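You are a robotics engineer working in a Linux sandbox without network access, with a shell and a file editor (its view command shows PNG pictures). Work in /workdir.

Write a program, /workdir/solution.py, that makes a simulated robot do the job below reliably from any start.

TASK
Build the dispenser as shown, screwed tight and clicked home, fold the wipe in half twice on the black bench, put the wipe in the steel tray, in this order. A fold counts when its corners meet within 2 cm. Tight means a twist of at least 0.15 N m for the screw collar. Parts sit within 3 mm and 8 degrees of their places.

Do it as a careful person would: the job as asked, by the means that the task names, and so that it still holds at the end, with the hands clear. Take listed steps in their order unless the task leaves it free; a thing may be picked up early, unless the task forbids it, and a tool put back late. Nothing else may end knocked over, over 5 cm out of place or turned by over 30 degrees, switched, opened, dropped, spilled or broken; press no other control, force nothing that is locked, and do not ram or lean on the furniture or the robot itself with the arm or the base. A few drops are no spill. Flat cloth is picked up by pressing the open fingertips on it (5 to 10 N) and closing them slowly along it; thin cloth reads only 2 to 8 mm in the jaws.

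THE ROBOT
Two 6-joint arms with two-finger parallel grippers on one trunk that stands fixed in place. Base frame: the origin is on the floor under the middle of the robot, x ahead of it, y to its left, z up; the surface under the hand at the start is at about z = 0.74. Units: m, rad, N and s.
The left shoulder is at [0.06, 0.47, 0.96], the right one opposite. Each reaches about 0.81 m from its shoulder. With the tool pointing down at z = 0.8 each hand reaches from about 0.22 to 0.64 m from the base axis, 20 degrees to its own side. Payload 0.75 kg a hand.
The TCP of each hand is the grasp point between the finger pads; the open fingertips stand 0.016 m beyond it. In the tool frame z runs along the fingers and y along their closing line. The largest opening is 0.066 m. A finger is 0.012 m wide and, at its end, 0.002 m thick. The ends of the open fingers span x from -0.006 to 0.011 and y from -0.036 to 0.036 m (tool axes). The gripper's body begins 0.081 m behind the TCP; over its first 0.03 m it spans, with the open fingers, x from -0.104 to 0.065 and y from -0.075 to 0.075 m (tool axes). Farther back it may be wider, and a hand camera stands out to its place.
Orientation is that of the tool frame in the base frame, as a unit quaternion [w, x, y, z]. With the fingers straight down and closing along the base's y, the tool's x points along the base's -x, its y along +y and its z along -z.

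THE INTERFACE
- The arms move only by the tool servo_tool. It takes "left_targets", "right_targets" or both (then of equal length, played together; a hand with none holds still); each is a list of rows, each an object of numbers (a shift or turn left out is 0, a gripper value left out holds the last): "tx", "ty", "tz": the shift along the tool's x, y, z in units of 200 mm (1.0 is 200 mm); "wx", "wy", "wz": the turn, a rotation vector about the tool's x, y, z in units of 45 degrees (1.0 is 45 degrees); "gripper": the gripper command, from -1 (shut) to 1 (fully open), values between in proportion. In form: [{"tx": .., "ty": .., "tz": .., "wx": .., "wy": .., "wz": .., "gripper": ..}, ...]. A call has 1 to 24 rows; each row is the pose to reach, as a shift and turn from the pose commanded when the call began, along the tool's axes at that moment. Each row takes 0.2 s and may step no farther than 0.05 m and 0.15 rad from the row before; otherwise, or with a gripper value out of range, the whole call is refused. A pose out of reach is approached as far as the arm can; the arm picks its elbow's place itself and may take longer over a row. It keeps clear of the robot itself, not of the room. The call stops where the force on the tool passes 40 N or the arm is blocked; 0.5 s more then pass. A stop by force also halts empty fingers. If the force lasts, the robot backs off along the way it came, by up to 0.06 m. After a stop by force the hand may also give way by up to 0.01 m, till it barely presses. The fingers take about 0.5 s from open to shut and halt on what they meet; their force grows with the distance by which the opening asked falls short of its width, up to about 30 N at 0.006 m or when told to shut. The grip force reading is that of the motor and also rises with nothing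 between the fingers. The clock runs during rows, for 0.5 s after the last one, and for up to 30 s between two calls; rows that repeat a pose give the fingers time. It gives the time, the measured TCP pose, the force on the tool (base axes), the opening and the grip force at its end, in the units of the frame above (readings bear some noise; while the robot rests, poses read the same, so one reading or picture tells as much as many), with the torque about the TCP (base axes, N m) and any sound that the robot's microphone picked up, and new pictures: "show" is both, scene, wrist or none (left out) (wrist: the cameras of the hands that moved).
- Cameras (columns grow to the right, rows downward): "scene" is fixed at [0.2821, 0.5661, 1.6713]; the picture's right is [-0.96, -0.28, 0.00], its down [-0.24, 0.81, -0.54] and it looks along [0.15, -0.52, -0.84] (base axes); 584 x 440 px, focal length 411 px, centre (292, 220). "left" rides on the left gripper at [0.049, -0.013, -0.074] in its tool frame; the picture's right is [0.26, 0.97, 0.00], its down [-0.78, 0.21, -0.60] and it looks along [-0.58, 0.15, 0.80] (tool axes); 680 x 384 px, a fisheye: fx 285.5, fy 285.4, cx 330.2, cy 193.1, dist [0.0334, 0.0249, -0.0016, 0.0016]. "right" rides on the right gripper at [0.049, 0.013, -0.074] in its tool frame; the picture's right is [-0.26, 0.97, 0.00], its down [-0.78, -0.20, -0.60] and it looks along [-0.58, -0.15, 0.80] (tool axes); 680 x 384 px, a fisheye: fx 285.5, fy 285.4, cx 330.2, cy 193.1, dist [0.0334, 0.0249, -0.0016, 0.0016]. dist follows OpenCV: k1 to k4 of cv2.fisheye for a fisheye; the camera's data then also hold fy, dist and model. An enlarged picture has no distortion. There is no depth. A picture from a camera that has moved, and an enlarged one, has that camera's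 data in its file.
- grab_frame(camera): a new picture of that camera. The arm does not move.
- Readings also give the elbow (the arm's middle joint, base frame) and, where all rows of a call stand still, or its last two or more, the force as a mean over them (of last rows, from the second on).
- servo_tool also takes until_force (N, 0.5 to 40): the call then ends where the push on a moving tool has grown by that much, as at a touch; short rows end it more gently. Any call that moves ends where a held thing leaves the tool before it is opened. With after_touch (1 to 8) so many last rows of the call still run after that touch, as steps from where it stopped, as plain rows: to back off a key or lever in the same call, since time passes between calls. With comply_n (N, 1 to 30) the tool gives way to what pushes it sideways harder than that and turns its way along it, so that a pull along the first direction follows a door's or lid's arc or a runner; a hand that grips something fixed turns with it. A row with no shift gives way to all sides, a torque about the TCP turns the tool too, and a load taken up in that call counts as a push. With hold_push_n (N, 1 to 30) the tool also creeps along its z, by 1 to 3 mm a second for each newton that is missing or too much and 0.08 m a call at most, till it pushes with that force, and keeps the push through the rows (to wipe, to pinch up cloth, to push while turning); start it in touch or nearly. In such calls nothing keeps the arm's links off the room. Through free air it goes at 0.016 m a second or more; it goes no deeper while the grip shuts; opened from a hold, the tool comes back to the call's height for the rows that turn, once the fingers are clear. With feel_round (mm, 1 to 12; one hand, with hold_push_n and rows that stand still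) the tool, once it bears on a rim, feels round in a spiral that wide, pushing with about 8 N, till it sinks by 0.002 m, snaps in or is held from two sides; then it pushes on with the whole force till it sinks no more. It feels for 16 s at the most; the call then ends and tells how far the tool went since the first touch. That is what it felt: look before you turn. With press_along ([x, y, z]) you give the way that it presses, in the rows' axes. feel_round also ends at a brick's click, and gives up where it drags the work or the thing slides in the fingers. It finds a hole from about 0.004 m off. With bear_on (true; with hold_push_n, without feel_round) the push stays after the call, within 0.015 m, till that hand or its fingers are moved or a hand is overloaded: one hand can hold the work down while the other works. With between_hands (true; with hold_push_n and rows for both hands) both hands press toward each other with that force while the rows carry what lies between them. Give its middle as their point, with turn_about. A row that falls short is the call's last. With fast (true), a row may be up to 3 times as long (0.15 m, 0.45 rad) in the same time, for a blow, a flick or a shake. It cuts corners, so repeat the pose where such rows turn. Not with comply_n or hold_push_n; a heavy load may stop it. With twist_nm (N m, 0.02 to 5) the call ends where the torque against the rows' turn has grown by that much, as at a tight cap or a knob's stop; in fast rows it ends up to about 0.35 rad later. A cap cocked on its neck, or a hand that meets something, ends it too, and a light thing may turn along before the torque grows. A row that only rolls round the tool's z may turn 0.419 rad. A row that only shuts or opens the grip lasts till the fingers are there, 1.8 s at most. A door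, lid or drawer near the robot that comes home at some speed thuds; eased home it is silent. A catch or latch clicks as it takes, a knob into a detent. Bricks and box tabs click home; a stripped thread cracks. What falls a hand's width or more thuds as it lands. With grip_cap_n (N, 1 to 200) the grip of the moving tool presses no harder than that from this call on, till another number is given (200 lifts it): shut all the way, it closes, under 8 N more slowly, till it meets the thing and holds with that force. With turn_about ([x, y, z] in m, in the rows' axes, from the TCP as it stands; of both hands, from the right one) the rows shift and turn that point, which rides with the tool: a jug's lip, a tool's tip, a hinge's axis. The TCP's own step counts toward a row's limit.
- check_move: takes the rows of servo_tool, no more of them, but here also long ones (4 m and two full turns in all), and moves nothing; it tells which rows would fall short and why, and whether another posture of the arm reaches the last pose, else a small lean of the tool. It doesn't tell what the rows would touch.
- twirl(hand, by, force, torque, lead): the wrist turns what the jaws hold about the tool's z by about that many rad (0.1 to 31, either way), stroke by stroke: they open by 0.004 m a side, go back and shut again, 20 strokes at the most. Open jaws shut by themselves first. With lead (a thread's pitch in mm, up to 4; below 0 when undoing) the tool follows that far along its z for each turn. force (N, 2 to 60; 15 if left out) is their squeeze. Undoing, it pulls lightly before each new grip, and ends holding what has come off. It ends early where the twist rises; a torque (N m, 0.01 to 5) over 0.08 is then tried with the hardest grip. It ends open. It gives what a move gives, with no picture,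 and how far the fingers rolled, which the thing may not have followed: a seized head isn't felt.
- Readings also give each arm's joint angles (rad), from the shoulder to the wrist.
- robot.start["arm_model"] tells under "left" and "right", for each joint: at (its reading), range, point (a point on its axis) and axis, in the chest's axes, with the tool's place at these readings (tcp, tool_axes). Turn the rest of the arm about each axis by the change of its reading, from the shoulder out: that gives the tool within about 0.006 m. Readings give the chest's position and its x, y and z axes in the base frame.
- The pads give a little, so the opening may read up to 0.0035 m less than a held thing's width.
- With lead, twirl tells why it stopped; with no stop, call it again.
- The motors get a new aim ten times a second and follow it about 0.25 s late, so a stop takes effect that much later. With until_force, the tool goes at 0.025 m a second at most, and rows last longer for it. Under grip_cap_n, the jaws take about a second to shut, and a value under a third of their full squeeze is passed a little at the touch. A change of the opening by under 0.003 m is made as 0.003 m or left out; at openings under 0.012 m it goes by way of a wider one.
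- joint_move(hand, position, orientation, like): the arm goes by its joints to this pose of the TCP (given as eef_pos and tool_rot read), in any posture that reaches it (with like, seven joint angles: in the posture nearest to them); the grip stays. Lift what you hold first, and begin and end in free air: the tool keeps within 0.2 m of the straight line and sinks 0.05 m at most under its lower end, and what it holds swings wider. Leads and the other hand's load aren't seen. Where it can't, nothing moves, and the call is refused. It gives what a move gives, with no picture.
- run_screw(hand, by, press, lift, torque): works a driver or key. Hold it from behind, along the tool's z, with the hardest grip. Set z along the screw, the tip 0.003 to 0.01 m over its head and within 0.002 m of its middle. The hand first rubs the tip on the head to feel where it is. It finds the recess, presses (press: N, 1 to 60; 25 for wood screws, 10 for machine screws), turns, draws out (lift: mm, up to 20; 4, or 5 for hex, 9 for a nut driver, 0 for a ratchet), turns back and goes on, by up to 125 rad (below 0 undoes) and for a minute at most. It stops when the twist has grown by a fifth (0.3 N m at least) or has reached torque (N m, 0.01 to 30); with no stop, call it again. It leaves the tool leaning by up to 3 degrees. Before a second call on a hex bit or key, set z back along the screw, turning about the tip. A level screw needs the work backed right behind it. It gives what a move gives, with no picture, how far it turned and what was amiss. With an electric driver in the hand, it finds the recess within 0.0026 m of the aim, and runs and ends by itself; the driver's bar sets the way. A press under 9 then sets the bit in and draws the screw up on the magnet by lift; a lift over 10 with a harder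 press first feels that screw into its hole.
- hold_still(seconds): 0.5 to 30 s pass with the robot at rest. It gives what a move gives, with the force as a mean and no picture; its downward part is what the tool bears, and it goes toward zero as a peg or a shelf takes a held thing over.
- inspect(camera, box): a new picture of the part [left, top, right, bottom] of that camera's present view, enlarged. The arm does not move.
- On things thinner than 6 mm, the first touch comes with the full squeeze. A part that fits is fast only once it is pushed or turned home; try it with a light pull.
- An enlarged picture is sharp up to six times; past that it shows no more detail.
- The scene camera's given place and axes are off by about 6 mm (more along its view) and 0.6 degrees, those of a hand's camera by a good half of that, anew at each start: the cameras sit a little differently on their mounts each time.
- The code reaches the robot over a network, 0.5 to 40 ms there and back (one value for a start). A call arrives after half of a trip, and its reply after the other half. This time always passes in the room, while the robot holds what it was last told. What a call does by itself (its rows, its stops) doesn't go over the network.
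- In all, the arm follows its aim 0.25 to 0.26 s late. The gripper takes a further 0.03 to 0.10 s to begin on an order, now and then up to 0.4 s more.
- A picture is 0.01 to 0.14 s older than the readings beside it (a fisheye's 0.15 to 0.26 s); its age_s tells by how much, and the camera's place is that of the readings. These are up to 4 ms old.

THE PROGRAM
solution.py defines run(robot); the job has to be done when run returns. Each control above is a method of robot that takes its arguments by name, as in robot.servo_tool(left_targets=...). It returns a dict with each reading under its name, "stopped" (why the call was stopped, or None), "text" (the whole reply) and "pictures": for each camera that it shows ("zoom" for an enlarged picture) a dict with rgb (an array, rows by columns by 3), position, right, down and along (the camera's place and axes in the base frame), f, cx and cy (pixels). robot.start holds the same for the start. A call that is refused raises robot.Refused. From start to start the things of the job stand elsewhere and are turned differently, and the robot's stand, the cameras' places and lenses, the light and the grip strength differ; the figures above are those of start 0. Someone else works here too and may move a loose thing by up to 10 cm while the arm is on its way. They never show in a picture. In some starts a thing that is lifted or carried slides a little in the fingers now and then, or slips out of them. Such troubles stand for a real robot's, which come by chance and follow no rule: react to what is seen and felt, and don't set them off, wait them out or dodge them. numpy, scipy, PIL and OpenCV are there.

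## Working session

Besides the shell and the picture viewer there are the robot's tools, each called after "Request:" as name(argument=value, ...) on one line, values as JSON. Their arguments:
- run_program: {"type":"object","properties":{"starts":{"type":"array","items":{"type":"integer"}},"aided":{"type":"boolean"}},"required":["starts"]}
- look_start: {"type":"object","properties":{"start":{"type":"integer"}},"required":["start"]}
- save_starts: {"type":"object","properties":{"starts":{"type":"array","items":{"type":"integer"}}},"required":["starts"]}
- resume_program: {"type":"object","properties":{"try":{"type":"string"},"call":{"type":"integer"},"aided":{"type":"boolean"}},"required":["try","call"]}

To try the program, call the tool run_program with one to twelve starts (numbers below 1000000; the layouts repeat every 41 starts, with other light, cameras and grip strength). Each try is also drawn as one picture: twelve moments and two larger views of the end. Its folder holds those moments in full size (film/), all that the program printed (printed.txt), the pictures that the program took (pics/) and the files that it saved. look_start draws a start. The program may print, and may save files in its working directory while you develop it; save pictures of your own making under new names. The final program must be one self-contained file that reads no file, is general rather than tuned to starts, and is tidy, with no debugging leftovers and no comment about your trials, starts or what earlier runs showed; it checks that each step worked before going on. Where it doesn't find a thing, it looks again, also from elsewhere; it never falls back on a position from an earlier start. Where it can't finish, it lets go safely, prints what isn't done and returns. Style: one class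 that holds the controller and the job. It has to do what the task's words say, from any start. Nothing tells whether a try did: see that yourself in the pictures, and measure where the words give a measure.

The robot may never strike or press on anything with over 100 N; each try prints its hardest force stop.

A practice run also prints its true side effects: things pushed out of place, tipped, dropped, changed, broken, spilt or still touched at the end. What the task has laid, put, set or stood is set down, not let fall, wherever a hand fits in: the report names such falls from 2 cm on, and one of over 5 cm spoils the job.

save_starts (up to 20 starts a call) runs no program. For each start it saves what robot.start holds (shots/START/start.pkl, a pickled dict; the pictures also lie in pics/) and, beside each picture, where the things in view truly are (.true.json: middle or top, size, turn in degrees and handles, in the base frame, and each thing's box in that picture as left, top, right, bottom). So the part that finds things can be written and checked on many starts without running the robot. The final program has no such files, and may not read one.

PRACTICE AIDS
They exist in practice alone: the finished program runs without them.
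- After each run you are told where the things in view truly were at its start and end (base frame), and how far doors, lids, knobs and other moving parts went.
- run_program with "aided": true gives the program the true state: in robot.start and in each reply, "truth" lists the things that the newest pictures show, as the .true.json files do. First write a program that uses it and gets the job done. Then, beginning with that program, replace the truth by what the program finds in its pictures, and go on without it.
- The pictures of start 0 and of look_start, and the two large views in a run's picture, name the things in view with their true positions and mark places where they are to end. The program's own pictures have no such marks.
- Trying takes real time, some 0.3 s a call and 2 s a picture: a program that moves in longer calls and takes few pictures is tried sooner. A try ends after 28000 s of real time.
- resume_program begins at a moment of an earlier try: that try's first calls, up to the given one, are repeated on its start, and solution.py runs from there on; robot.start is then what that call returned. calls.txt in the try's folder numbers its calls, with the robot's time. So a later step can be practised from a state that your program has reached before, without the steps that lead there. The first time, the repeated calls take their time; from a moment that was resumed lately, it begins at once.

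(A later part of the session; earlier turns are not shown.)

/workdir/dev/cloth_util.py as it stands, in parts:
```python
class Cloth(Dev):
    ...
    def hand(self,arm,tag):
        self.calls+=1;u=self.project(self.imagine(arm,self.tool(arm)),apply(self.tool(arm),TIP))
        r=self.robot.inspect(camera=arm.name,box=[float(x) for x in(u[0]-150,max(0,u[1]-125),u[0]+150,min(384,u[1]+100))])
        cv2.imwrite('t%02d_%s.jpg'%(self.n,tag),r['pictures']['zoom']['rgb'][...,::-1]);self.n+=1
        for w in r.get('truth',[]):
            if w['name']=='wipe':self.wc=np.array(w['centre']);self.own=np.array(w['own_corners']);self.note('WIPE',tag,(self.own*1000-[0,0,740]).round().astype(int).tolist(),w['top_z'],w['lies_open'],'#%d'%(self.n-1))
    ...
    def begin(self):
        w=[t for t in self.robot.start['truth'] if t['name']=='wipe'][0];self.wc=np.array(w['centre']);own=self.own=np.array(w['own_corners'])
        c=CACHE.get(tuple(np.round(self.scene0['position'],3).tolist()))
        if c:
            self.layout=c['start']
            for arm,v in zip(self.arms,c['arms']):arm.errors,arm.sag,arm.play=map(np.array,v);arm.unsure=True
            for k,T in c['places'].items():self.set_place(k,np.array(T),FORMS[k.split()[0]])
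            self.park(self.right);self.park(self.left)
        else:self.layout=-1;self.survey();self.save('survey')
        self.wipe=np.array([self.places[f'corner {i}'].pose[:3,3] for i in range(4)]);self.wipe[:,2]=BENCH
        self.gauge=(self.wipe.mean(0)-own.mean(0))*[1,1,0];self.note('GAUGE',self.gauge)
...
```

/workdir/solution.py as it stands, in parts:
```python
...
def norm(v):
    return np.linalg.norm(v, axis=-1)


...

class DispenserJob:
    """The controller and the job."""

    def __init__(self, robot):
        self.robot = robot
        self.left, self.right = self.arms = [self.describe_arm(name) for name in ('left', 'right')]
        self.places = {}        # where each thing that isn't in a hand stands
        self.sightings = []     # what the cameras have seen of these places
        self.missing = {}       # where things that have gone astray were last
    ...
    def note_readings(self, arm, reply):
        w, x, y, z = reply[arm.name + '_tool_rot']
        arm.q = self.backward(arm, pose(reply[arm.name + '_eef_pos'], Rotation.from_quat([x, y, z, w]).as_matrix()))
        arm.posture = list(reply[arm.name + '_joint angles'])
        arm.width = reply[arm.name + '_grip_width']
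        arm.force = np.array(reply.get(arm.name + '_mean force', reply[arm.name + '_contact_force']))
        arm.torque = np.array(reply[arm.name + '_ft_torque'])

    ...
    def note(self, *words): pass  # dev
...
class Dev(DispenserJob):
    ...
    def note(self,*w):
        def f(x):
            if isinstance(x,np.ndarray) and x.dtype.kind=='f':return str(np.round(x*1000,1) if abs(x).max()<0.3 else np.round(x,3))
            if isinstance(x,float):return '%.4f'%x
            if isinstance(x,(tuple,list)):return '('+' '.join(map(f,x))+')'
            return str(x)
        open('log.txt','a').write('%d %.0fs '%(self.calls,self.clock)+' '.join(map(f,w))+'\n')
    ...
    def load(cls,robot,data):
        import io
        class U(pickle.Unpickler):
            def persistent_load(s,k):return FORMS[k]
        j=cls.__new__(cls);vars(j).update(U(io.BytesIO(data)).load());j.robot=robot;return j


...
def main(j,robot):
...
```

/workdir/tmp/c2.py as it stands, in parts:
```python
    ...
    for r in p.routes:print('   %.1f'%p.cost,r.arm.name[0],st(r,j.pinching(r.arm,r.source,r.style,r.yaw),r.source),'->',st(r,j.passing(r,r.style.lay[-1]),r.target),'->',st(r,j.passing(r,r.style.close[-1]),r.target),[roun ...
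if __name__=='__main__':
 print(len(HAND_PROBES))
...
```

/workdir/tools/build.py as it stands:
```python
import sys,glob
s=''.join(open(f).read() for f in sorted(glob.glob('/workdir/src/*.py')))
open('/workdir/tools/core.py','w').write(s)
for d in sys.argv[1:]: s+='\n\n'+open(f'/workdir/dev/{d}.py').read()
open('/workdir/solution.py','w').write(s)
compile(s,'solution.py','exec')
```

Request:
run_program(starts=[0,3,5,9,18,7,8,10,12,4,15,2], aided=true)

```text
start 0: the program crashed; ended at 0 s after 0 calls; force stops 0; side effects: none; picture: runs/023_start0/film.png
truly, at the start (base frame, m): dispenser bottle middle [0.59, 0.209, 0.783], turned -68.0 degrees; dispenser pump middle [0.66, 0.358, 0.752], turned 157.0 degrees; travel lock sleeve middle [0.44, 0.381, 0.752], turned -84.0 degrees; screw collar middle [0.506, 0.38, 0.747], turned -166.0 degrees; pump dish middle [0.322, 0.244, 0.75], turned 137.0 degrees; dust cover middle [0.355, 0.378, 0.747], turned -147.0 degrees; wipe middle [0.456, -0.036, 0.74], its own corners [[0.306, 0.127, 0.741], [0.294, -0.175, 0.741], [0.597, -0.193, 0.741], [0.609, 0.11, 0.741]], 100% lying open; black bench top [0.602, 0.0, 0.74], turned -90.0 degrees; tray top [0.46, -0.335, 0.744], turned -90.0 degrees; steel tray middle [0.46, -0.335, 0.751], turned -90.0 degrees; pump stand middle [0.585, 0.39, 0.779], turned -90.0 degrees
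truly, at the end (base frame, m): dispenser bottle middle [0.59, 0.209, 0.783], turned -68.0 degrees; dispenser pump middle [0.66, 0.358, 0.752], turned 157.0 degrees; travel lock sleeve middle [0.44, 0.381, 0.752], turned -84.0 degrees; screw collar middle [0.506, 0.38, 0.747], turned -166.0 degrees; pump dish middle [0.322, 0.244, 0.75], turned 137.0 degrees; dust cover middle [0.355, 0.378, 0.747], turned -147.0 degrees; wipe middle [0.456, -0.036, 0.74], its own corners [[0.306, 0.127, 0.741], [0.294, -0.175, 0.741], [0.597, -0.193, 0.741], [0.609, 0.11, 0.741]], 100% lying open; black bench top [0.602, 0.0, 0.74], turned -90.0 degrees; tray top [0.46, -0.335, 0.744], turned -90.0 degrees; steel tray middle [0.46, -0.335, 0.751], turned -90.0 degrees; pump stand middle [0.585, 0.39, 0.779], turned -90.0 degrees
Traceback (most recent call last):
KeyError: 'run'

start 3: the program crashed; ended at 0 s after 0 calls; force stops 0; side effects: none; picture: runs/023_start3/film.png
truly, at the start (base frame, m): dispenser bottle middle [0.486, 0.415, 0.783], turned -89.0 degrees; dispenser pump middle [0.337, 0.498, 0.752], turned -64.0 degrees; travel lock sleeve middle [0.341, 0.177, 0.752], turned 51.0 degrees; screw collar middle [0.372, 0.236, 0.747], turned 82.0 degrees; pump dish middle [0.353, 0.363, 0.75], turned -86.0 degrees; dust cover middle [0.573, 0.193, 0.747], turned -78.0 degrees; wipe middle [0.487, -0.019, 0.74], its own corners [[0.327, 0.135, 0.741], [0.334, -0.167, 0.741], [0.637, -0.167, 0.741], [0.631, 0.136, 0.741]], 100% lying open; black bench top [0.602, 0.0, 0.74], turned -90.0 degrees; tray top [0.46, -0.335, 0.744], turned -90.0 degrees; steel tray middle [0.46, -0.335, 0.751], turned -90.0 degrees; pump stand middle [0.585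, 0.39, 0.779], turned -90.0 degrees
truly, at the end (base frame, m): dispenser bottle middle [0.486, 0.415, 0.783], turned -89.0 degrees; dispenser pump middle [0.337, 0.498, 0.752], turned -64.0 degrees; travel lock sleeve middle [0.341, 0.177, 0.752], turned 51.0 degrees; screw collar middle [0.372, 0.236, 0.747], turned 82.0 degrees; pump dish middle [0.353, 0.363, 0.75], turned -86.0 degrees; dust cover middle [0.573, 0.193, 0.747], turned -78.0 degrees; wipe middle [0.487, -0.019, 0.74], its own corners [[0.327, 0.135, 0.741], [0.334, -0.167, 0.741], [0.637, -0.167, 0.741], [0.631, 0.136, 0.741]], 100% lying open; black bench top [0.602, 0.0, 0.74], turned -90.0 degrees; tray top [0.46, -0.335, 0.744], turned -90.0 degrees; steel tray middle [0.46, -0.335, 0.751], turned -90.0 degrees; pump stand middle [0.585, 0.39, 0.779], turned -90.0 degrees
Traceback (most recent call last):
KeyError: 'run'

start 5: the program crashed; ended at 0 s after 0 calls; force stops 0; side effects: none; picture: runs/023_start5/film.png
truly, at the start (base frame, m): dispenser bottle middle [0.329, 0.372, 0.783], turned -122.0 degrees; dispenser pump middle [0.407, 0.229, 0.752], turned 114.0 degrees; travel lock sleeve middle [0.506, 0.435, 0.752], turned -59.0 degrees; screw collar middle [0.55, 0.349, 0.747], turned -7.0 degrees; pump dish middle [0.59, 0.232, 0.75], turned -10.0 degrees; dust cover middle [0.525, 0.525, 0.747], turned 112.0 degrees; wipe middle [0.513, 0.013, 0.74], its own corners [[0.36, 0.174, 0.741], [0.353, -0.129, 0.741], [0.657, -0.141, 0.741], [0.663, 0.161, 0.741]], 100% lying open; black bench top [0.602, 0.05, 0.74], turned -90.0 degrees; tray top [0.46, -0.285, 0.744], turned -90.0 degrees; pump stand middle [0.585, 0.44, 0.779], turned -90.0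 degrees; steel tray middle [0.46, -0.285, 0.751], turned -90.0 degrees; dispenser leaflet middle [0.79, 0.221, 0.873], turned -92.0 degrees
truly, at the end (base frame, m): dispenser bottle middle [0.329, 0.372, 0.783], turned -122.0 degrees; dispenser pump middle [0.407, 0.229, 0.752], turned 114.0 degrees; travel lock sleeve middle [0.506, 0.435, 0.752], turned -59.0 degrees; screw collar middle [0.55, 0.349, 0.747], turned -7.0 degrees; pump dish middle [0.59, 0.232, 0.75], turned -10.0 degrees; dust cover middle [0.525, 0.525, 0.747], turned 112.0 degrees; wipe middle [0.513, 0.013, 0.74], its own corners [[0.36, 0.174, 0.741], [0.353, -0.129, 0.741], [0.657, -0.141, 0.741], [0.663, 0.161, 0.741]], 100% lying open; black bench top [0.602, 0.05, 0.74], turned -90.0 degrees; tray top [0.46, -0.285, 0.744], turned -90.0 degrees; pump stand middle [0.585, 0.44, 0.779], turned -90.0 degrees; steel tray middle [0.46, -0.285, 0.751], turned -90.0 degrees; dispenser leaflet middle [0.79, 0.221, 0.873], turned -92.0 degrees
Traceback (most recent call last):
KeyError: 'run'

start 9: the program crashed; ended at 0 s after 0 calls; force stops 0; side effects: none; picture: runs/023_start9/film.png
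truly, at the start (base frame, m): dispenser bottle middle [0.397, 0.437, 0.783], turned 77.0 degrees; dispenser pump middle [0.647, 0.467, 0.752], turned 177.0 degrees; travel lock sleeve middle [0.374, 0.291, 0.752], turned 113.0 degrees; screw collar middle [0.312, 0.255, 0.747], turned -141.0 degrees; pump dish middle [0.508, 0.481, 0.75], turned 61.0 degrees; dust cover middle [0.586, 0.316, 0.747], turned 7.0 degrees; wipe middle [0.446, 0.039, 0.74], its own corners [[0.303, 0.209, 0.741], [0.277, -0.092, 0.741], [0.579, -0.124, 0.741], [0.606, 0.177, 0.741]], 100% lying open; black bench top [0.602, 0.05, 0.74], turned -90.0 degrees; tray top [0.46, -0.285, 0.744], turned -90.0 degrees; pump stand middle [0.585, 0.44, 0.779], turned -90.0 degrees; steel tray middle [0.46, -0.285, 0.751], turned -90.0 degrees
truly, at the end (base frame, m): dispenser bottle middle [0.397, 0.437, 0.783], turned 77.0 degrees; dispenser pump middle [0.647, 0.467, 0.752], turned 177.0 degrees; travel lock sleeve middle [0.374, 0.291, 0.752], turned 113.0 degrees; screw collar middle [0.312, 0.255, 0.747], turned -141.0 degrees; pump dish middle [0.508, 0.481, 0.75], turned 61.0 degrees; dust cover middle [0.586, 0.316, 0.747], turned 7.0 degrees; wipe middle [0.446, 0.039, 0.74], its own corners [[0.303, 0.209, 0.741], [0.277, -0.092, 0.741], [0.579, -0.124, 0.741], [0.606, 0.177, 0.741]], 100% lying open; black bench top [0.602, 0.05, 0.74], turned -90.0 degrees; tray top [0.46, -0.285, 0.744], turned -90.0 degrees; pump stand middle [0.585, 0.44, 0.779], turned -90.0 degrees; steel tray middle [0.46, -0.285, 0.751], turned -90.0 degrees
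Traceback (most recent call last):
KeyError: 'run'

start 18: the program crashed; ended at 0 s after 0 calls; force stops 0; side effects: none; picture: runs/023_start18/film.png
truly, at the start (base frame, m): dispenser bottle middle [0.322, 0.257, 0.783], turned -172.0 degrees; dispenser pump middle [0.417, 0.465, 0.752], turned -24.0 degrees; travel lock sleeve middle [0.468, 0.361, 0.752], turned -152.0 degrees; screw collar middle [0.563, 0.26, 0.747], turned 20.0 degrees; pump dish middle [0.317, 0.403, 0.75], turned -162.0 degrees; dust cover middle [0.545, 0.352, 0.747], turned -69.0 degrees; wipe middle [0.458, 0.003, 0.74], its own corners [[0.298, 0.157, 0.741], [0.304, -0.145, 0.741], [0.608, -0.145, 0.741], [0.602, 0.158, 0.741]], 100% lying open; black bench top [0.552, 0.05, 0.74], turned -90.0 degrees; tray top [0.41, -0.285, 0.744], turned -90.0 degrees; pump stand middle [0.535, 0.44, 0.779], turned -90.0 degrees; steel tray middle [0.41, -0.285, 0.751], turned -90.0 degrees
truly, at the end (base frame, m): dispenser bottle middle [0.322, 0.257, 0.783], turned -172.0 degrees; dispenser pump middle [0.417, 0.465, 0.752], turned -24.0 degrees; travel lock sleeve middle [0.468, 0.361, 0.752], turned -152.0 degrees; screw collar middle [0.563, 0.26, 0.747], turned 20.0 degrees; pump dish middle [0.317, 0.403, 0.75], turned -162.0 degrees; dust cover middle [0.545, 0.352, 0.747], turned -69.0 degrees; wipe middle [0.458, 0.003, 0.74], its own corners [[0.298, 0.157, 0.741], [0.304, -0.145, 0.741], [0.608, -0.145, 0.741], [0.602, 0.158, 0.741]], 100% lying open; black bench top [0.552, 0.05, 0.74], turned -90.0 degrees; tray top [0.41, -0.285, 0.744], turned -90.0 degrees; pump stand middle [0.535, 0.44, 0.779], turned -90.0 degrees; steel tray middle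 [0.41, -0.285, 0.751], turned -90.0 degrees
Traceback (most recent call last):
KeyError: 'run'

start 7: the program crashed; ended at 0 s after 0 calls; force stops 0; side effects: none; picture: runs/023_start7/film.png
truly, at the start (base frame, m): dispenser bottle middle [0.395, 0.34, 0.783], turned 103.0 degrees; dispenser pump middle [0.371, 0.183, 0.752], turned -102.0 degrees; travel lock sleeve middle [0.324, 0.355, 0.752], turned -128.0 degrees; screw collar middle [0.312, 0.417, 0.747], turned -87.0 degrees; pump dish middle [0.549, 0.177, 0.75], turned -178.0 degrees; dust cover middle [0.549, 0.258, 0.747], turned 163.0 degrees; wipe middle [0.426, -0.006, 0.74], its own corners [[0.261, 0.143, 0.741], [0.277, -0.159, 0.741], [0.581, -0.149, 0.741], [0.565, 0.153, 0.741]], 100% lying open; black bench top [0.602, 0.0, 0.74], turned -90.0 degrees; tray top [0.46, -0.335, 0.744], turned -90.0 degrees; pump stand middle [0.585, 0.39, 0.779], turned -90.0 degrees; steel tray middle [0.46, -0.335, 0.751], turned -90.0 degrees
truly, at the end (base frame, m): dispenser bottle middle [0.395, 0.34, 0.783], turned 103.0 degrees; dispenser pump middle [0.371, 0.183, 0.752], turned -102.0 degrees; travel lock sleeve middle [0.324, 0.355, 0.752], turned -128.0 degrees; screw collar middle [0.312, 0.417, 0.747], turned -87.0 degrees; pump dish middle [0.549, 0.177, 0.75], turned -178.0 degrees; dust cover middle [0.549, 0.258, 0.747], turned 163.0 degrees; wipe middle [0.426, -0.006, 0.74], its own corners [[0.261, 0.143, 0.741], [0.277, -0.159, 0.741], [0.581, -0.149, 0.741], [0.565, 0.153, 0.741]], 100% lying open; black bench top [0.602, 0.0, 0.74], turned -90.0 degrees; tray top [0.46, -0.335, 0.744], turned -90.0 degrees; pump stand middle [0.585, 0.39, 0.779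], turned -90.0 degrees; steel tray middle [0.46, -0.335, 0.751], turned -90.0 degrees
Traceback (most recent call last):
KeyError: 'run'

start 8: the program crashed; ended at 0 s after 0 calls; force stops 0; side effects: none; picture: runs/023_start8/film.png
truly, at the start (base frame, m): dispenser bottle middle [0.318, 0.523, 0.783], turned 151.0 degrees; dispenser pump middle [0.603, 0.219, 0.752], turned 102.0 degrees; travel lock sleeve middle [0.605, 0.166, 0.752], turned 161.0 degrees; screw collar middle [0.308, 0.219, 0.747], turned 142.0 degrees; pump dish middle [0.623, 0.351, 0.75], turned -85.0 degrees; dust cover middle [0.41, 0.448, 0.747], turned 9.0 degrees; wipe middle [0.386, 0.023, 0.74], its own corners [[0.211, 0.16, 0.741], [0.248, -0.14, 0.741], [0.551, -0.109, 0.741], [0.513, 0.192, 0.741]], 100% lying open; black bench top [0.552, 0.05, 0.74], turned -90.0 degrees; tray top [0.41, -0.285, 0.744], turned -90.0 degrees; steel tray middle [0.41, -0.285, 0.751], turned -90.0 degrees; pump stand middle [0.535, 0.44, 0.779], turned -90.0 degrees
truly, at the end (base frame, m): dispenser bottle middle [0.318, 0.523, 0.783], turned 151.0 degrees; dispenser pump middle [0.603, 0.219, 0.752], turned 102.0 degrees; travel lock sleeve middle [0.605, 0.166, 0.752], turned 161.0 degrees; screw collar middle [0.308, 0.219, 0.747], turned 142.0 degrees; pump dish middle [0.623, 0.351, 0.75], turned -85.0 degrees; dust cover middle [0.41, 0.448, 0.747], turned 9.0 degrees; wipe middle [0.386, 0.023, 0.74], its own corners [[0.211, 0.16, 0.741], [0.248, -0.14, 0.741], [0.551, -0.109, 0.741], [0.513, 0.192, 0.741]], 100% lying open; black bench top [0.552, 0.05, 0.74], turned -90.0 degrees; tray top [0.41, -0.285, 0.744], turned -90.0 degrees; steel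 tray middle [0.41, -0.285, 0.751], turned -90.0 degrees; pump stand middle [0.535, 0.44, 0.779], turned -90.0 degrees
Traceback (most recent call last):
KeyError: 'run'

start 10: the program crashed; ended at 0 s after 0 calls; force stops 0; side effects: none; picture: runs/023_start10/film.png
truly, at the start (base frame, m): dispenser bottle middle [0.302, 0.476, 0.783], turned 58.0 degrees; dispenser pump middle [0.441, 0.232, 0.752], turned 129.0 degrees; travel lock sleeve middle [0.688, 0.432, 0.752], turned -8.0 degrees; screw collar middle [0.253, 0.224, 0.747], turned -118.0 degrees; pump dish middle [0.345, 0.222, 0.75], turned 172.0 degrees; dust cover middle [0.289, 0.317, 0.747], turned -14.0 degrees; wipe middle [0.459, 0.009, 0.74], its own corners [[0.304, 0.168, 0.741], [0.3, -0.134, 0.741], [0.604, -0.144, 0.741], [0.608, 0.159, 0.741]], 100% lying open; black bench top [0.552, 0.05, 0.74], turned -90.0 degrees; tray top [0.41, -0.285, 0.744], turned -90.0 degrees; pump stand middle [0.535, 0.44, 0.779], turned -90.0 degrees; steel tray middle [0.41, -0.285, 0.751], turned -90.0 degrees
truly, at the end (base frame, m): dispenser bottle middle [0.302, 0.476, 0.783], turned 58.0 degrees; dispenser pump middle [0.441, 0.232, 0.752], turned 129.0 degrees; travel lock sleeve middle [0.688, 0.432, 0.752], turned -8.0 degrees; screw collar middle [0.253, 0.224, 0.747], turned -118.0 degrees; pump dish middle [0.345, 0.222, 0.75], turned 172.0 degrees; dust cover middle [0.289, 0.317, 0.747], turned -14.0 degrees; wipe middle [0.459, 0.009, 0.74], its own corners [[0.304, 0.168, 0.741], [0.3, -0.134, 0.741], [0.604, -0.144, 0.741], [0.608, 0.159, 0.741]], 100% lying open; black bench top [0.552, 0.05, 0.74], turned -90.0 degrees; tray top [0.41, -0.285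, 0.744], turned -90.0 degrees; pump stand middle [0.535, 0.44, 0.779], turned -90.0 degrees; steel tray middle [0.41, -0.285, 0.751], turned -90.0 degrees
Traceback (most recent call last):
KeyError: 'run'

start 12: the program crashed; ended at 0 s after 0 calls; force stops 0; side effects: none; picture: runs/023_start12/film.png
truly, at the start (base frame, m): dispenser bottle middle [0.494, 0.25, 0.783], turned -178.0 degrees; dispenser pump middle [0.303, 0.319, 0.752], turned 6.0 degrees; travel lock sleeve middle [0.71, 0.486, 0.752], turned -83.0 degrees; screw collar middle [0.389, 0.546, 0.747], turned -62.0 degrees; pump dish middle [0.483, 0.534, 0.75], turned -106.0 degrees; dust cover middle [0.359, 0.46, 0.747], turned 134.0 degrees; wipe middle [0.375, 0.014, 0.74], its own corners [[0.203, 0.154, 0.741], [0.235, -0.147, 0.741], [0.537, -0.121, 0.741], [0.505, 0.18, 0.741]], 100% lying open; black bench top [0.552, 0.05, 0.74], turned -90.0 degrees; tray top [0.41, -0.285, 0.744], turned -90.0 degrees; pump stand middle [0.535, 0.44, 0.779], turned -90.0 degrees; steel tray middle [0.41, -0.285, 0.751], turned -90.0 degrees; dispenser leaflet middle [0.75, 0.123, 0.873], turned -95.0 degrees
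truly, at the end (base frame, m): dispenser bottle middle [0.494, 0.25, 0.783], turned -178.0 degrees; dispenser pump middle [0.303, 0.319, 0.752], turned 6.0 degrees; travel lock sleeve middle [0.71, 0.486, 0.752], turned -83.0 degrees; screw collar middle [0.389, 0.546, 0.747], turned -62.0 degrees; pump dish middle [0.483, 0.534, 0.75], turned -106.0 degrees; dust cover middle [0.359, 0.46, 0.747], turned 134.0 degrees; wipe middle [0.375, 0.014, 0.74], its own corners [[0.203, 0.154, 0.741], [0.235, -0.147, 0.741], [0.537, -0.121, 0.741], [0.505, 0.18, 0.741]], 100% lying open; black bench top [0.552, 0.05, 0.74], turned -90.0 degrees; tray top [0.41, -0.285, 0.744], turned -90.0 degrees; pump stand middle [0.535, 0.44, 0.779], turned -90.0 degrees; steel tray middle [0.41, -0.285, 0.751], turned -90.0 degrees; dispenser leaflet middle [0.75, 0.123, 0.873], turned -95.0 degrees
Traceback (most recent call last):
KeyError: 'run'

start 4: the program crashed; ended at 0 s after 0 calls; force stops 0; side effects: none; picture: runs/023_start4/film.png
truly, at the start (base frame, m): dispenser bottle middle [0.492, 0.53, 0.783], turned 21.0 degrees; dispenser pump middle [0.382, 0.297, 0.752], turned -46.0 degrees; travel lock sleeve middle [0.38, 0.53, 0.752], turned 78.0 degrees; screw collar middle [0.569, 0.282, 0.747], turned 9.0 degrees; pump dish middle [0.301, 0.178, 0.75], turned -119.0 degrees; dust cover middle [0.444, 0.419, 0.747], turned -100.0 degrees; wipe middle [0.448, -0.021, 0.74], its own corners [[0.285, 0.129, 0.741], [0.298, -0.173, 0.741], [0.601, -0.166, 0.741], [0.589, 0.137, 0.741]], 100% lying open; black bench top [0.552, 0.0, 0.74], turned -90.0 degrees; tray top [0.41, -0.335, 0.744], turned -90.0 degrees; pump stand middle [0.535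, 0.39, 0.779], turned -90.0 degrees; steel tray middle [0.41, -0.335, 0.751], turned -90.0 degrees
truly, at the end (base frame, m): dispenser bottle middle [0.492, 0.53, 0.783], turned 21.0 degrees; dispenser pump middle [0.382, 0.297, 0.752], turned -46.0 degrees; travel lock sleeve middle [0.38, 0.53, 0.752], turned 78.0 degrees; screw collar middle [0.569, 0.282, 0.747], turned 9.0 degrees; pump dish middle [0.301, 0.178, 0.75], turned -119.0 degrees; dust cover middle [0.444, 0.419, 0.747], turned -100.0 degrees; wipe middle [0.448, -0.021, 0.74], its own corners [[0.285, 0.129, 0.741], [0.298, -0.173, 0.741], [0.601, -0.166, 0.741], [0.589, 0.137, 0.741]], 100% lying open; black bench top [0.552, 0.0, 0.74], turned -90.0 degrees; tray top [0.41, -0.335, 0.744], turned -90.0 degrees; pump stand middle [0.535, 0.39, 0.779], turned -90.0 degrees; steel tray middle [0.41, -0.335, 0.751], turned -90.0 degrees
Traceback (most recent call last):
KeyError: 'run'

start 15: the program crashed; ended at 0 s after 0 calls; force stops 0; side effects: none; picture: runs/023_start15/film.png
truly, at the start (base frame, m): dispenser bottle middle [0.579, 0.497, 0.783], turned 72.0 degrees; dispenser pump middle [0.358, 0.175, 0.752], turned -93.0 degrees; travel lock sleeve middle [0.395, 0.313, 0.752], turned 155.0 degrees; screw collar middle [0.314, 0.348, 0.747], turned 137.0 degrees; pump dish middle [0.576, 0.187, 0.75], turned -76.0 degrees; dust cover middle [0.688, 0.386, 0.747], turned -114.0 degrees; wipe middle [0.466, -0.054, 0.74], its own corners [[0.3, 0.093, 0.741], [0.319, -0.209, 0.741], [0.622, -0.195, 0.741], [0.603, 0.107, 0.741]], 100% lying open; black bench top [0.602, 0.0, 0.74], turned -90.0 degrees; steel tray middle [0.46, -0.335, 0.751],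 turned -90.0 degrees; pump stand middle [0.585, 0.39, 0.779], turned -90.0 degrees
truly, at the end (base frame, m): dispenser bottle middle [0.579, 0.497, 0.783], turned 72.0 degrees; dispenser pump middle [0.358, 0.175, 0.752], turned -93.0 degrees; travel lock sleeve middle [0.395, 0.313, 0.752], turned 155.0 degrees; screw collar middle [0.314, 0.348, 0.747], turned 137.0 degrees; pump dish middle [0.576, 0.187, 0.75], turned -76.0 degrees; dust cover middle [0.688, 0.386, 0.747], turned -114.0 degrees; wipe middle [0.466, -0.054, 0.74], its own corners [[0.3, 0.093, 0.741], [0.319, -0.209, 0.741], [0.622, -0.195, 0.741], [0.603, 0.107, 0.741]], 100% lying open; black bench top [0.602, 0.0, 0.74], turned -90.0 degrees; steel tray middle [0.46, -0.335, 0.751], turned -90.0 degrees; pump stand middle [0.585, 0.39, 0.779], turned -90.0 degrees
Traceback (most recent call last):
KeyError: 'run'

start 2: the program crashed; ended at 0 s after 0 calls; force stops 0; side effects: none; picture: runs/023_start2/film.png
truly, at the start (base frame, m): dispenser bottle middle [0.442, 0.377, 0.783], turned 32.0 degrees; dispenser pump middle [0.581, 0.506, 0.752], turned 17.0 degrees; travel lock sleeve middle [0.431, 0.303, 0.752], turned -151.0 degrees; screw collar middle [0.703, 0.188, 0.747], turned -161.0 degrees; pump dish middle [0.419, 0.2, 0.75], turned -87.0 degrees; dust cover middle [0.746, 0.503, 0.747], turned 3.0 degrees; wipe middle [0.5, -0.026, 0.74], its own corners [[0.323, 0.108, 0.741], [0.365, -0.192, 0.741], [0.667, -0.155, 0.741], [0.625, 0.145, 0.741]], 100% lying open; black bench top [0.652, 0.0, 0.74], turned -90.0 degrees; tray top [0.51, -0.335, 0.744], turned -90.0 degrees; pump stand middle [0.635, 0.39, 0.779], turned -90.0 degrees
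truly, at the end (base frame, m): dispenser bottle middle [0.442, 0.377, 0.783], turned 32.0 degrees; dispenser pump middle [0.581, 0.506, 0.752], turned 17.0 degrees; travel lock sleeve middle [0.431, 0.303, 0.752], turned -151.0 degrees; screw collar middle [0.703, 0.188, 0.747], turned -161.0 degrees; pump dish middle [0.419, 0.2, 0.75], turned -87.0 degrees; dust cover middle [0.746, 0.503, 0.747], turned 3.0 degrees; wipe middle [0.5, -0.026, 0.74], its own corners [[0.323, 0.108, 0.741], [0.365, -0.192, 0.741], [0.667, -0.155, 0.741], [0.625, 0.145, 0.741]], 100% lying open; black bench top [0.652, 0.0, 0.74], turned -90.0 degrees; tray top [0.51, -0.335, 0.744], turned -90.0 degrees; pump stand middle [0.635, 0.39, 0.779], turned -90.0 degrees
Traceback (most recent call last):
KeyError: 'run'
```

```bash
cd /workdir; cat >> dev/cloth_util.py <<'E'
def run(robot):
    j=Cloth(robot)
    try:main(j,robot)
    except Exception:j.note(traceback.format_exc());print(traceback.format_exc()[-200:])
E
echo "assert len(sys.argv)==1 or '\ndef run(' in s" >> tools/build.py
python tools/build.py cache util cloth_util cloth6
cat > tools/dry.py <<'E'
"""Run solution.py against a crude stand-in robot, to catch coding slips."""
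import sys,os,pickle,runpy,numpy as np,copy,shutil
from scipy.spatial.transform import Rotation as R
class Robot:
    class Refused(Exception):pass
    def __init__(s,n):
        s.start=pickle.load(open(f'/workdir/shots/{n}/start.pkl','rb'));s.st={k:v for k,v in s.start.items() if k!='pictures'}
        import json,glob
        t=json.load(open(glob.glob(f'/workdir/shots/{n}/pics/*scene*.true.json')[0]));s.truth=s.start['truth']=t if isinstance(t,list) else t.get('things',t.get('truth'))
        s.T={a:s.pose(s.st[a+'_eef_pos'],s.st[a+'_tool_rot']) for a in('left','right')};s.T0=copy.deepcopy(s.T)
    def pose(s,p,q):
        T=np.eye(4);T[:3,3]=p;T[:3,:3]=R.from_quat([*q[1:],q[0]]).as_matrix();return T
    def reply(s,**more):
        for a,T in s.T.items():
            q=R.from_matrix(T[:3,:3]).as_quat();s.st[a+'_eef_pos']=T[:3,3].tolist();s.st[a+'_tool_rot']=[q[3],*q[:3]]
        return dict(s.st,stopped=None,text='',truth=s.truth,**more)
    def servo_tool(s,left_targets=None,right_targets=None,**o):
        if left_targets and right_targets:assert len(left_targets)==len(right_targets)
        for a,rows in(('left',left_targets),('right',right_targets)):
            if not rows:continue
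            assert len(rows)<=24;last=np.eye(4)
            for r in rows:
                S=np.eye(4);S[:3,3]=[r.get(k,0)*.2 for k in('tx','ty','tz')];S[:3,:3]=R.from_rotvec([r.get(k,0)*np.pi/4 for k in('wx','wy','wz')]).as_matrix()
                D=np.linalg.inv(last)@S;last=S
                if np.linalg.norm(D[:3,3])>.05 or R.from_matrix(D[:3,:3]).magnitude()>.15:raise s.Refused('long row')
                if 'gripper' in r:s.st[a+'_grip_width']=max(0.002,(r['gripper']+1)*.033)
            s.T[a]=s.T[a]@last
        s.st['clock']+=0.5+0.2*len(left_targets or right_targets)
        return s.reply()
    def hold_still(s,seconds):s.st['clock']+=seconds;return s.reply()
    def joint_move(s,hand,position,orientation,like):s.T[hand]=s.pose(position,orientation);return s.reply()
    def pic(s,c):
        p=dict(s.start['pictures'][c])
        if c in s.T:
            D=s.T[c]@np.linalg.inv(s.T0[c]);p['position']=D[:3,:3]@p['position']+D[:3,3]
            for k in('right','down','along'):p[k]=D[:3,:3]@p[k]
        return p
    def grab_frame(s,camera):return s.reply(pictures={camera:s.pic(camera)})
    def inspect(s,camera,box):return s.reply(pictures={'zoom':s.pic(camera)})
if __name__=='__main__':
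    shutil.rmtree('/workdir/tmp/dry',ignore_errors=True);os.makedirs('/workdir/tmp/dry');os.chdir('/workdir/tmp/dry')
    g={};exec(compile(open('/workdir/solution.py').read(),'/workdir/solution.py','exec'),g);J=g['DispenserJob'];old=J.find_wipe
    def find_wipe(j,*a,**k):
        w=j.wipe.copy()
        try:r=old(j,*a,**k)
        finally:j.wipe=w
        return r
    J.find_wipe=find_wipe
    g['run'](Robot(int(sys.argv[1])))
E
export OMP_NUM_THREADS=1; python tools/dry.py 0; tail -20 tmp/dry/log.txt | cut -c1-200
```

```text
123 139s touch right [-1.  -0.2 -5.8] [ -7.3  -9.1 -19.9] roll -0.0234 [-0.1 -0.5 -0.3]
124 140s touch right [ -7.3  -9.1 -19.9] [-13.7 -17.8 -33.4] roll -0.0428 [-0.1 -0.5 -0.3]
125 141s touch right [-13.7 -17.8 -33.4] [-20.  -26.3 -46.3] roll -0.0608 [-0.1 -0.5 -0.3]
126 142s touch right [-20.  -26.3 -46.3] [-26.  -34.6 -58.7] roll -0.0775 [-0.1 -0.5 -0.3]
126 142s TIPS set ((344 468 224) (428 -110 -58)) WIDTH 66.0 66.0
126 142s AT 3 set r tip (10 -27 -58) corners w 66.0
127 146s TIPS shut ((344 468 224) (425 -100 -65)) WIDTH 66.0 2.0
128 148s TIPS held ((344 468 224) (415 -92 -26)) WIDTH 66.0 2.0
129 148s WIPE held ((306 127 1) (294 -175 1) (597 -193 1) (609 110 1)) 0.7410 1.0000 #37
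129 148s AT 3 held r tip (32 -24 -26) corners w 2.0
130 151s stances ((0.0000 -45 0 0))
131 154s TIPS top ((344 468 224) (387 -266 221)) WIDTH 66.0 2.0
132 154s WIPE top ((306 127 1) (294 -175 1) (597 -193 1) (609 110 1)) 0.7410 1.0000 {} #38
132 154s AT 3 top r tip (146 141 221) corners w 2.0
132 154s stances ((0.0000 -45 0 0)) ((0.0000 -45 0 0))
135 160s TIPS laid ((344 468 224) (521 -390 74)) WIDTH 66.0 50.0
136 160s WIPE laid ((306 127 1) (294 -175 1) (597 -193 1) (609 110 1)) 0.7410 1.0000 #39
136 160s AT 3 laid r tip (12 17 74) corners w 50.0
138 163s WIPE tray ((306 127 1) (294 -175 1) (597 -193 1) (609 110 1)) 0.7410 1.0000 {} #40
138 163s GAPS tray (302 433 304 303 425 303)
```

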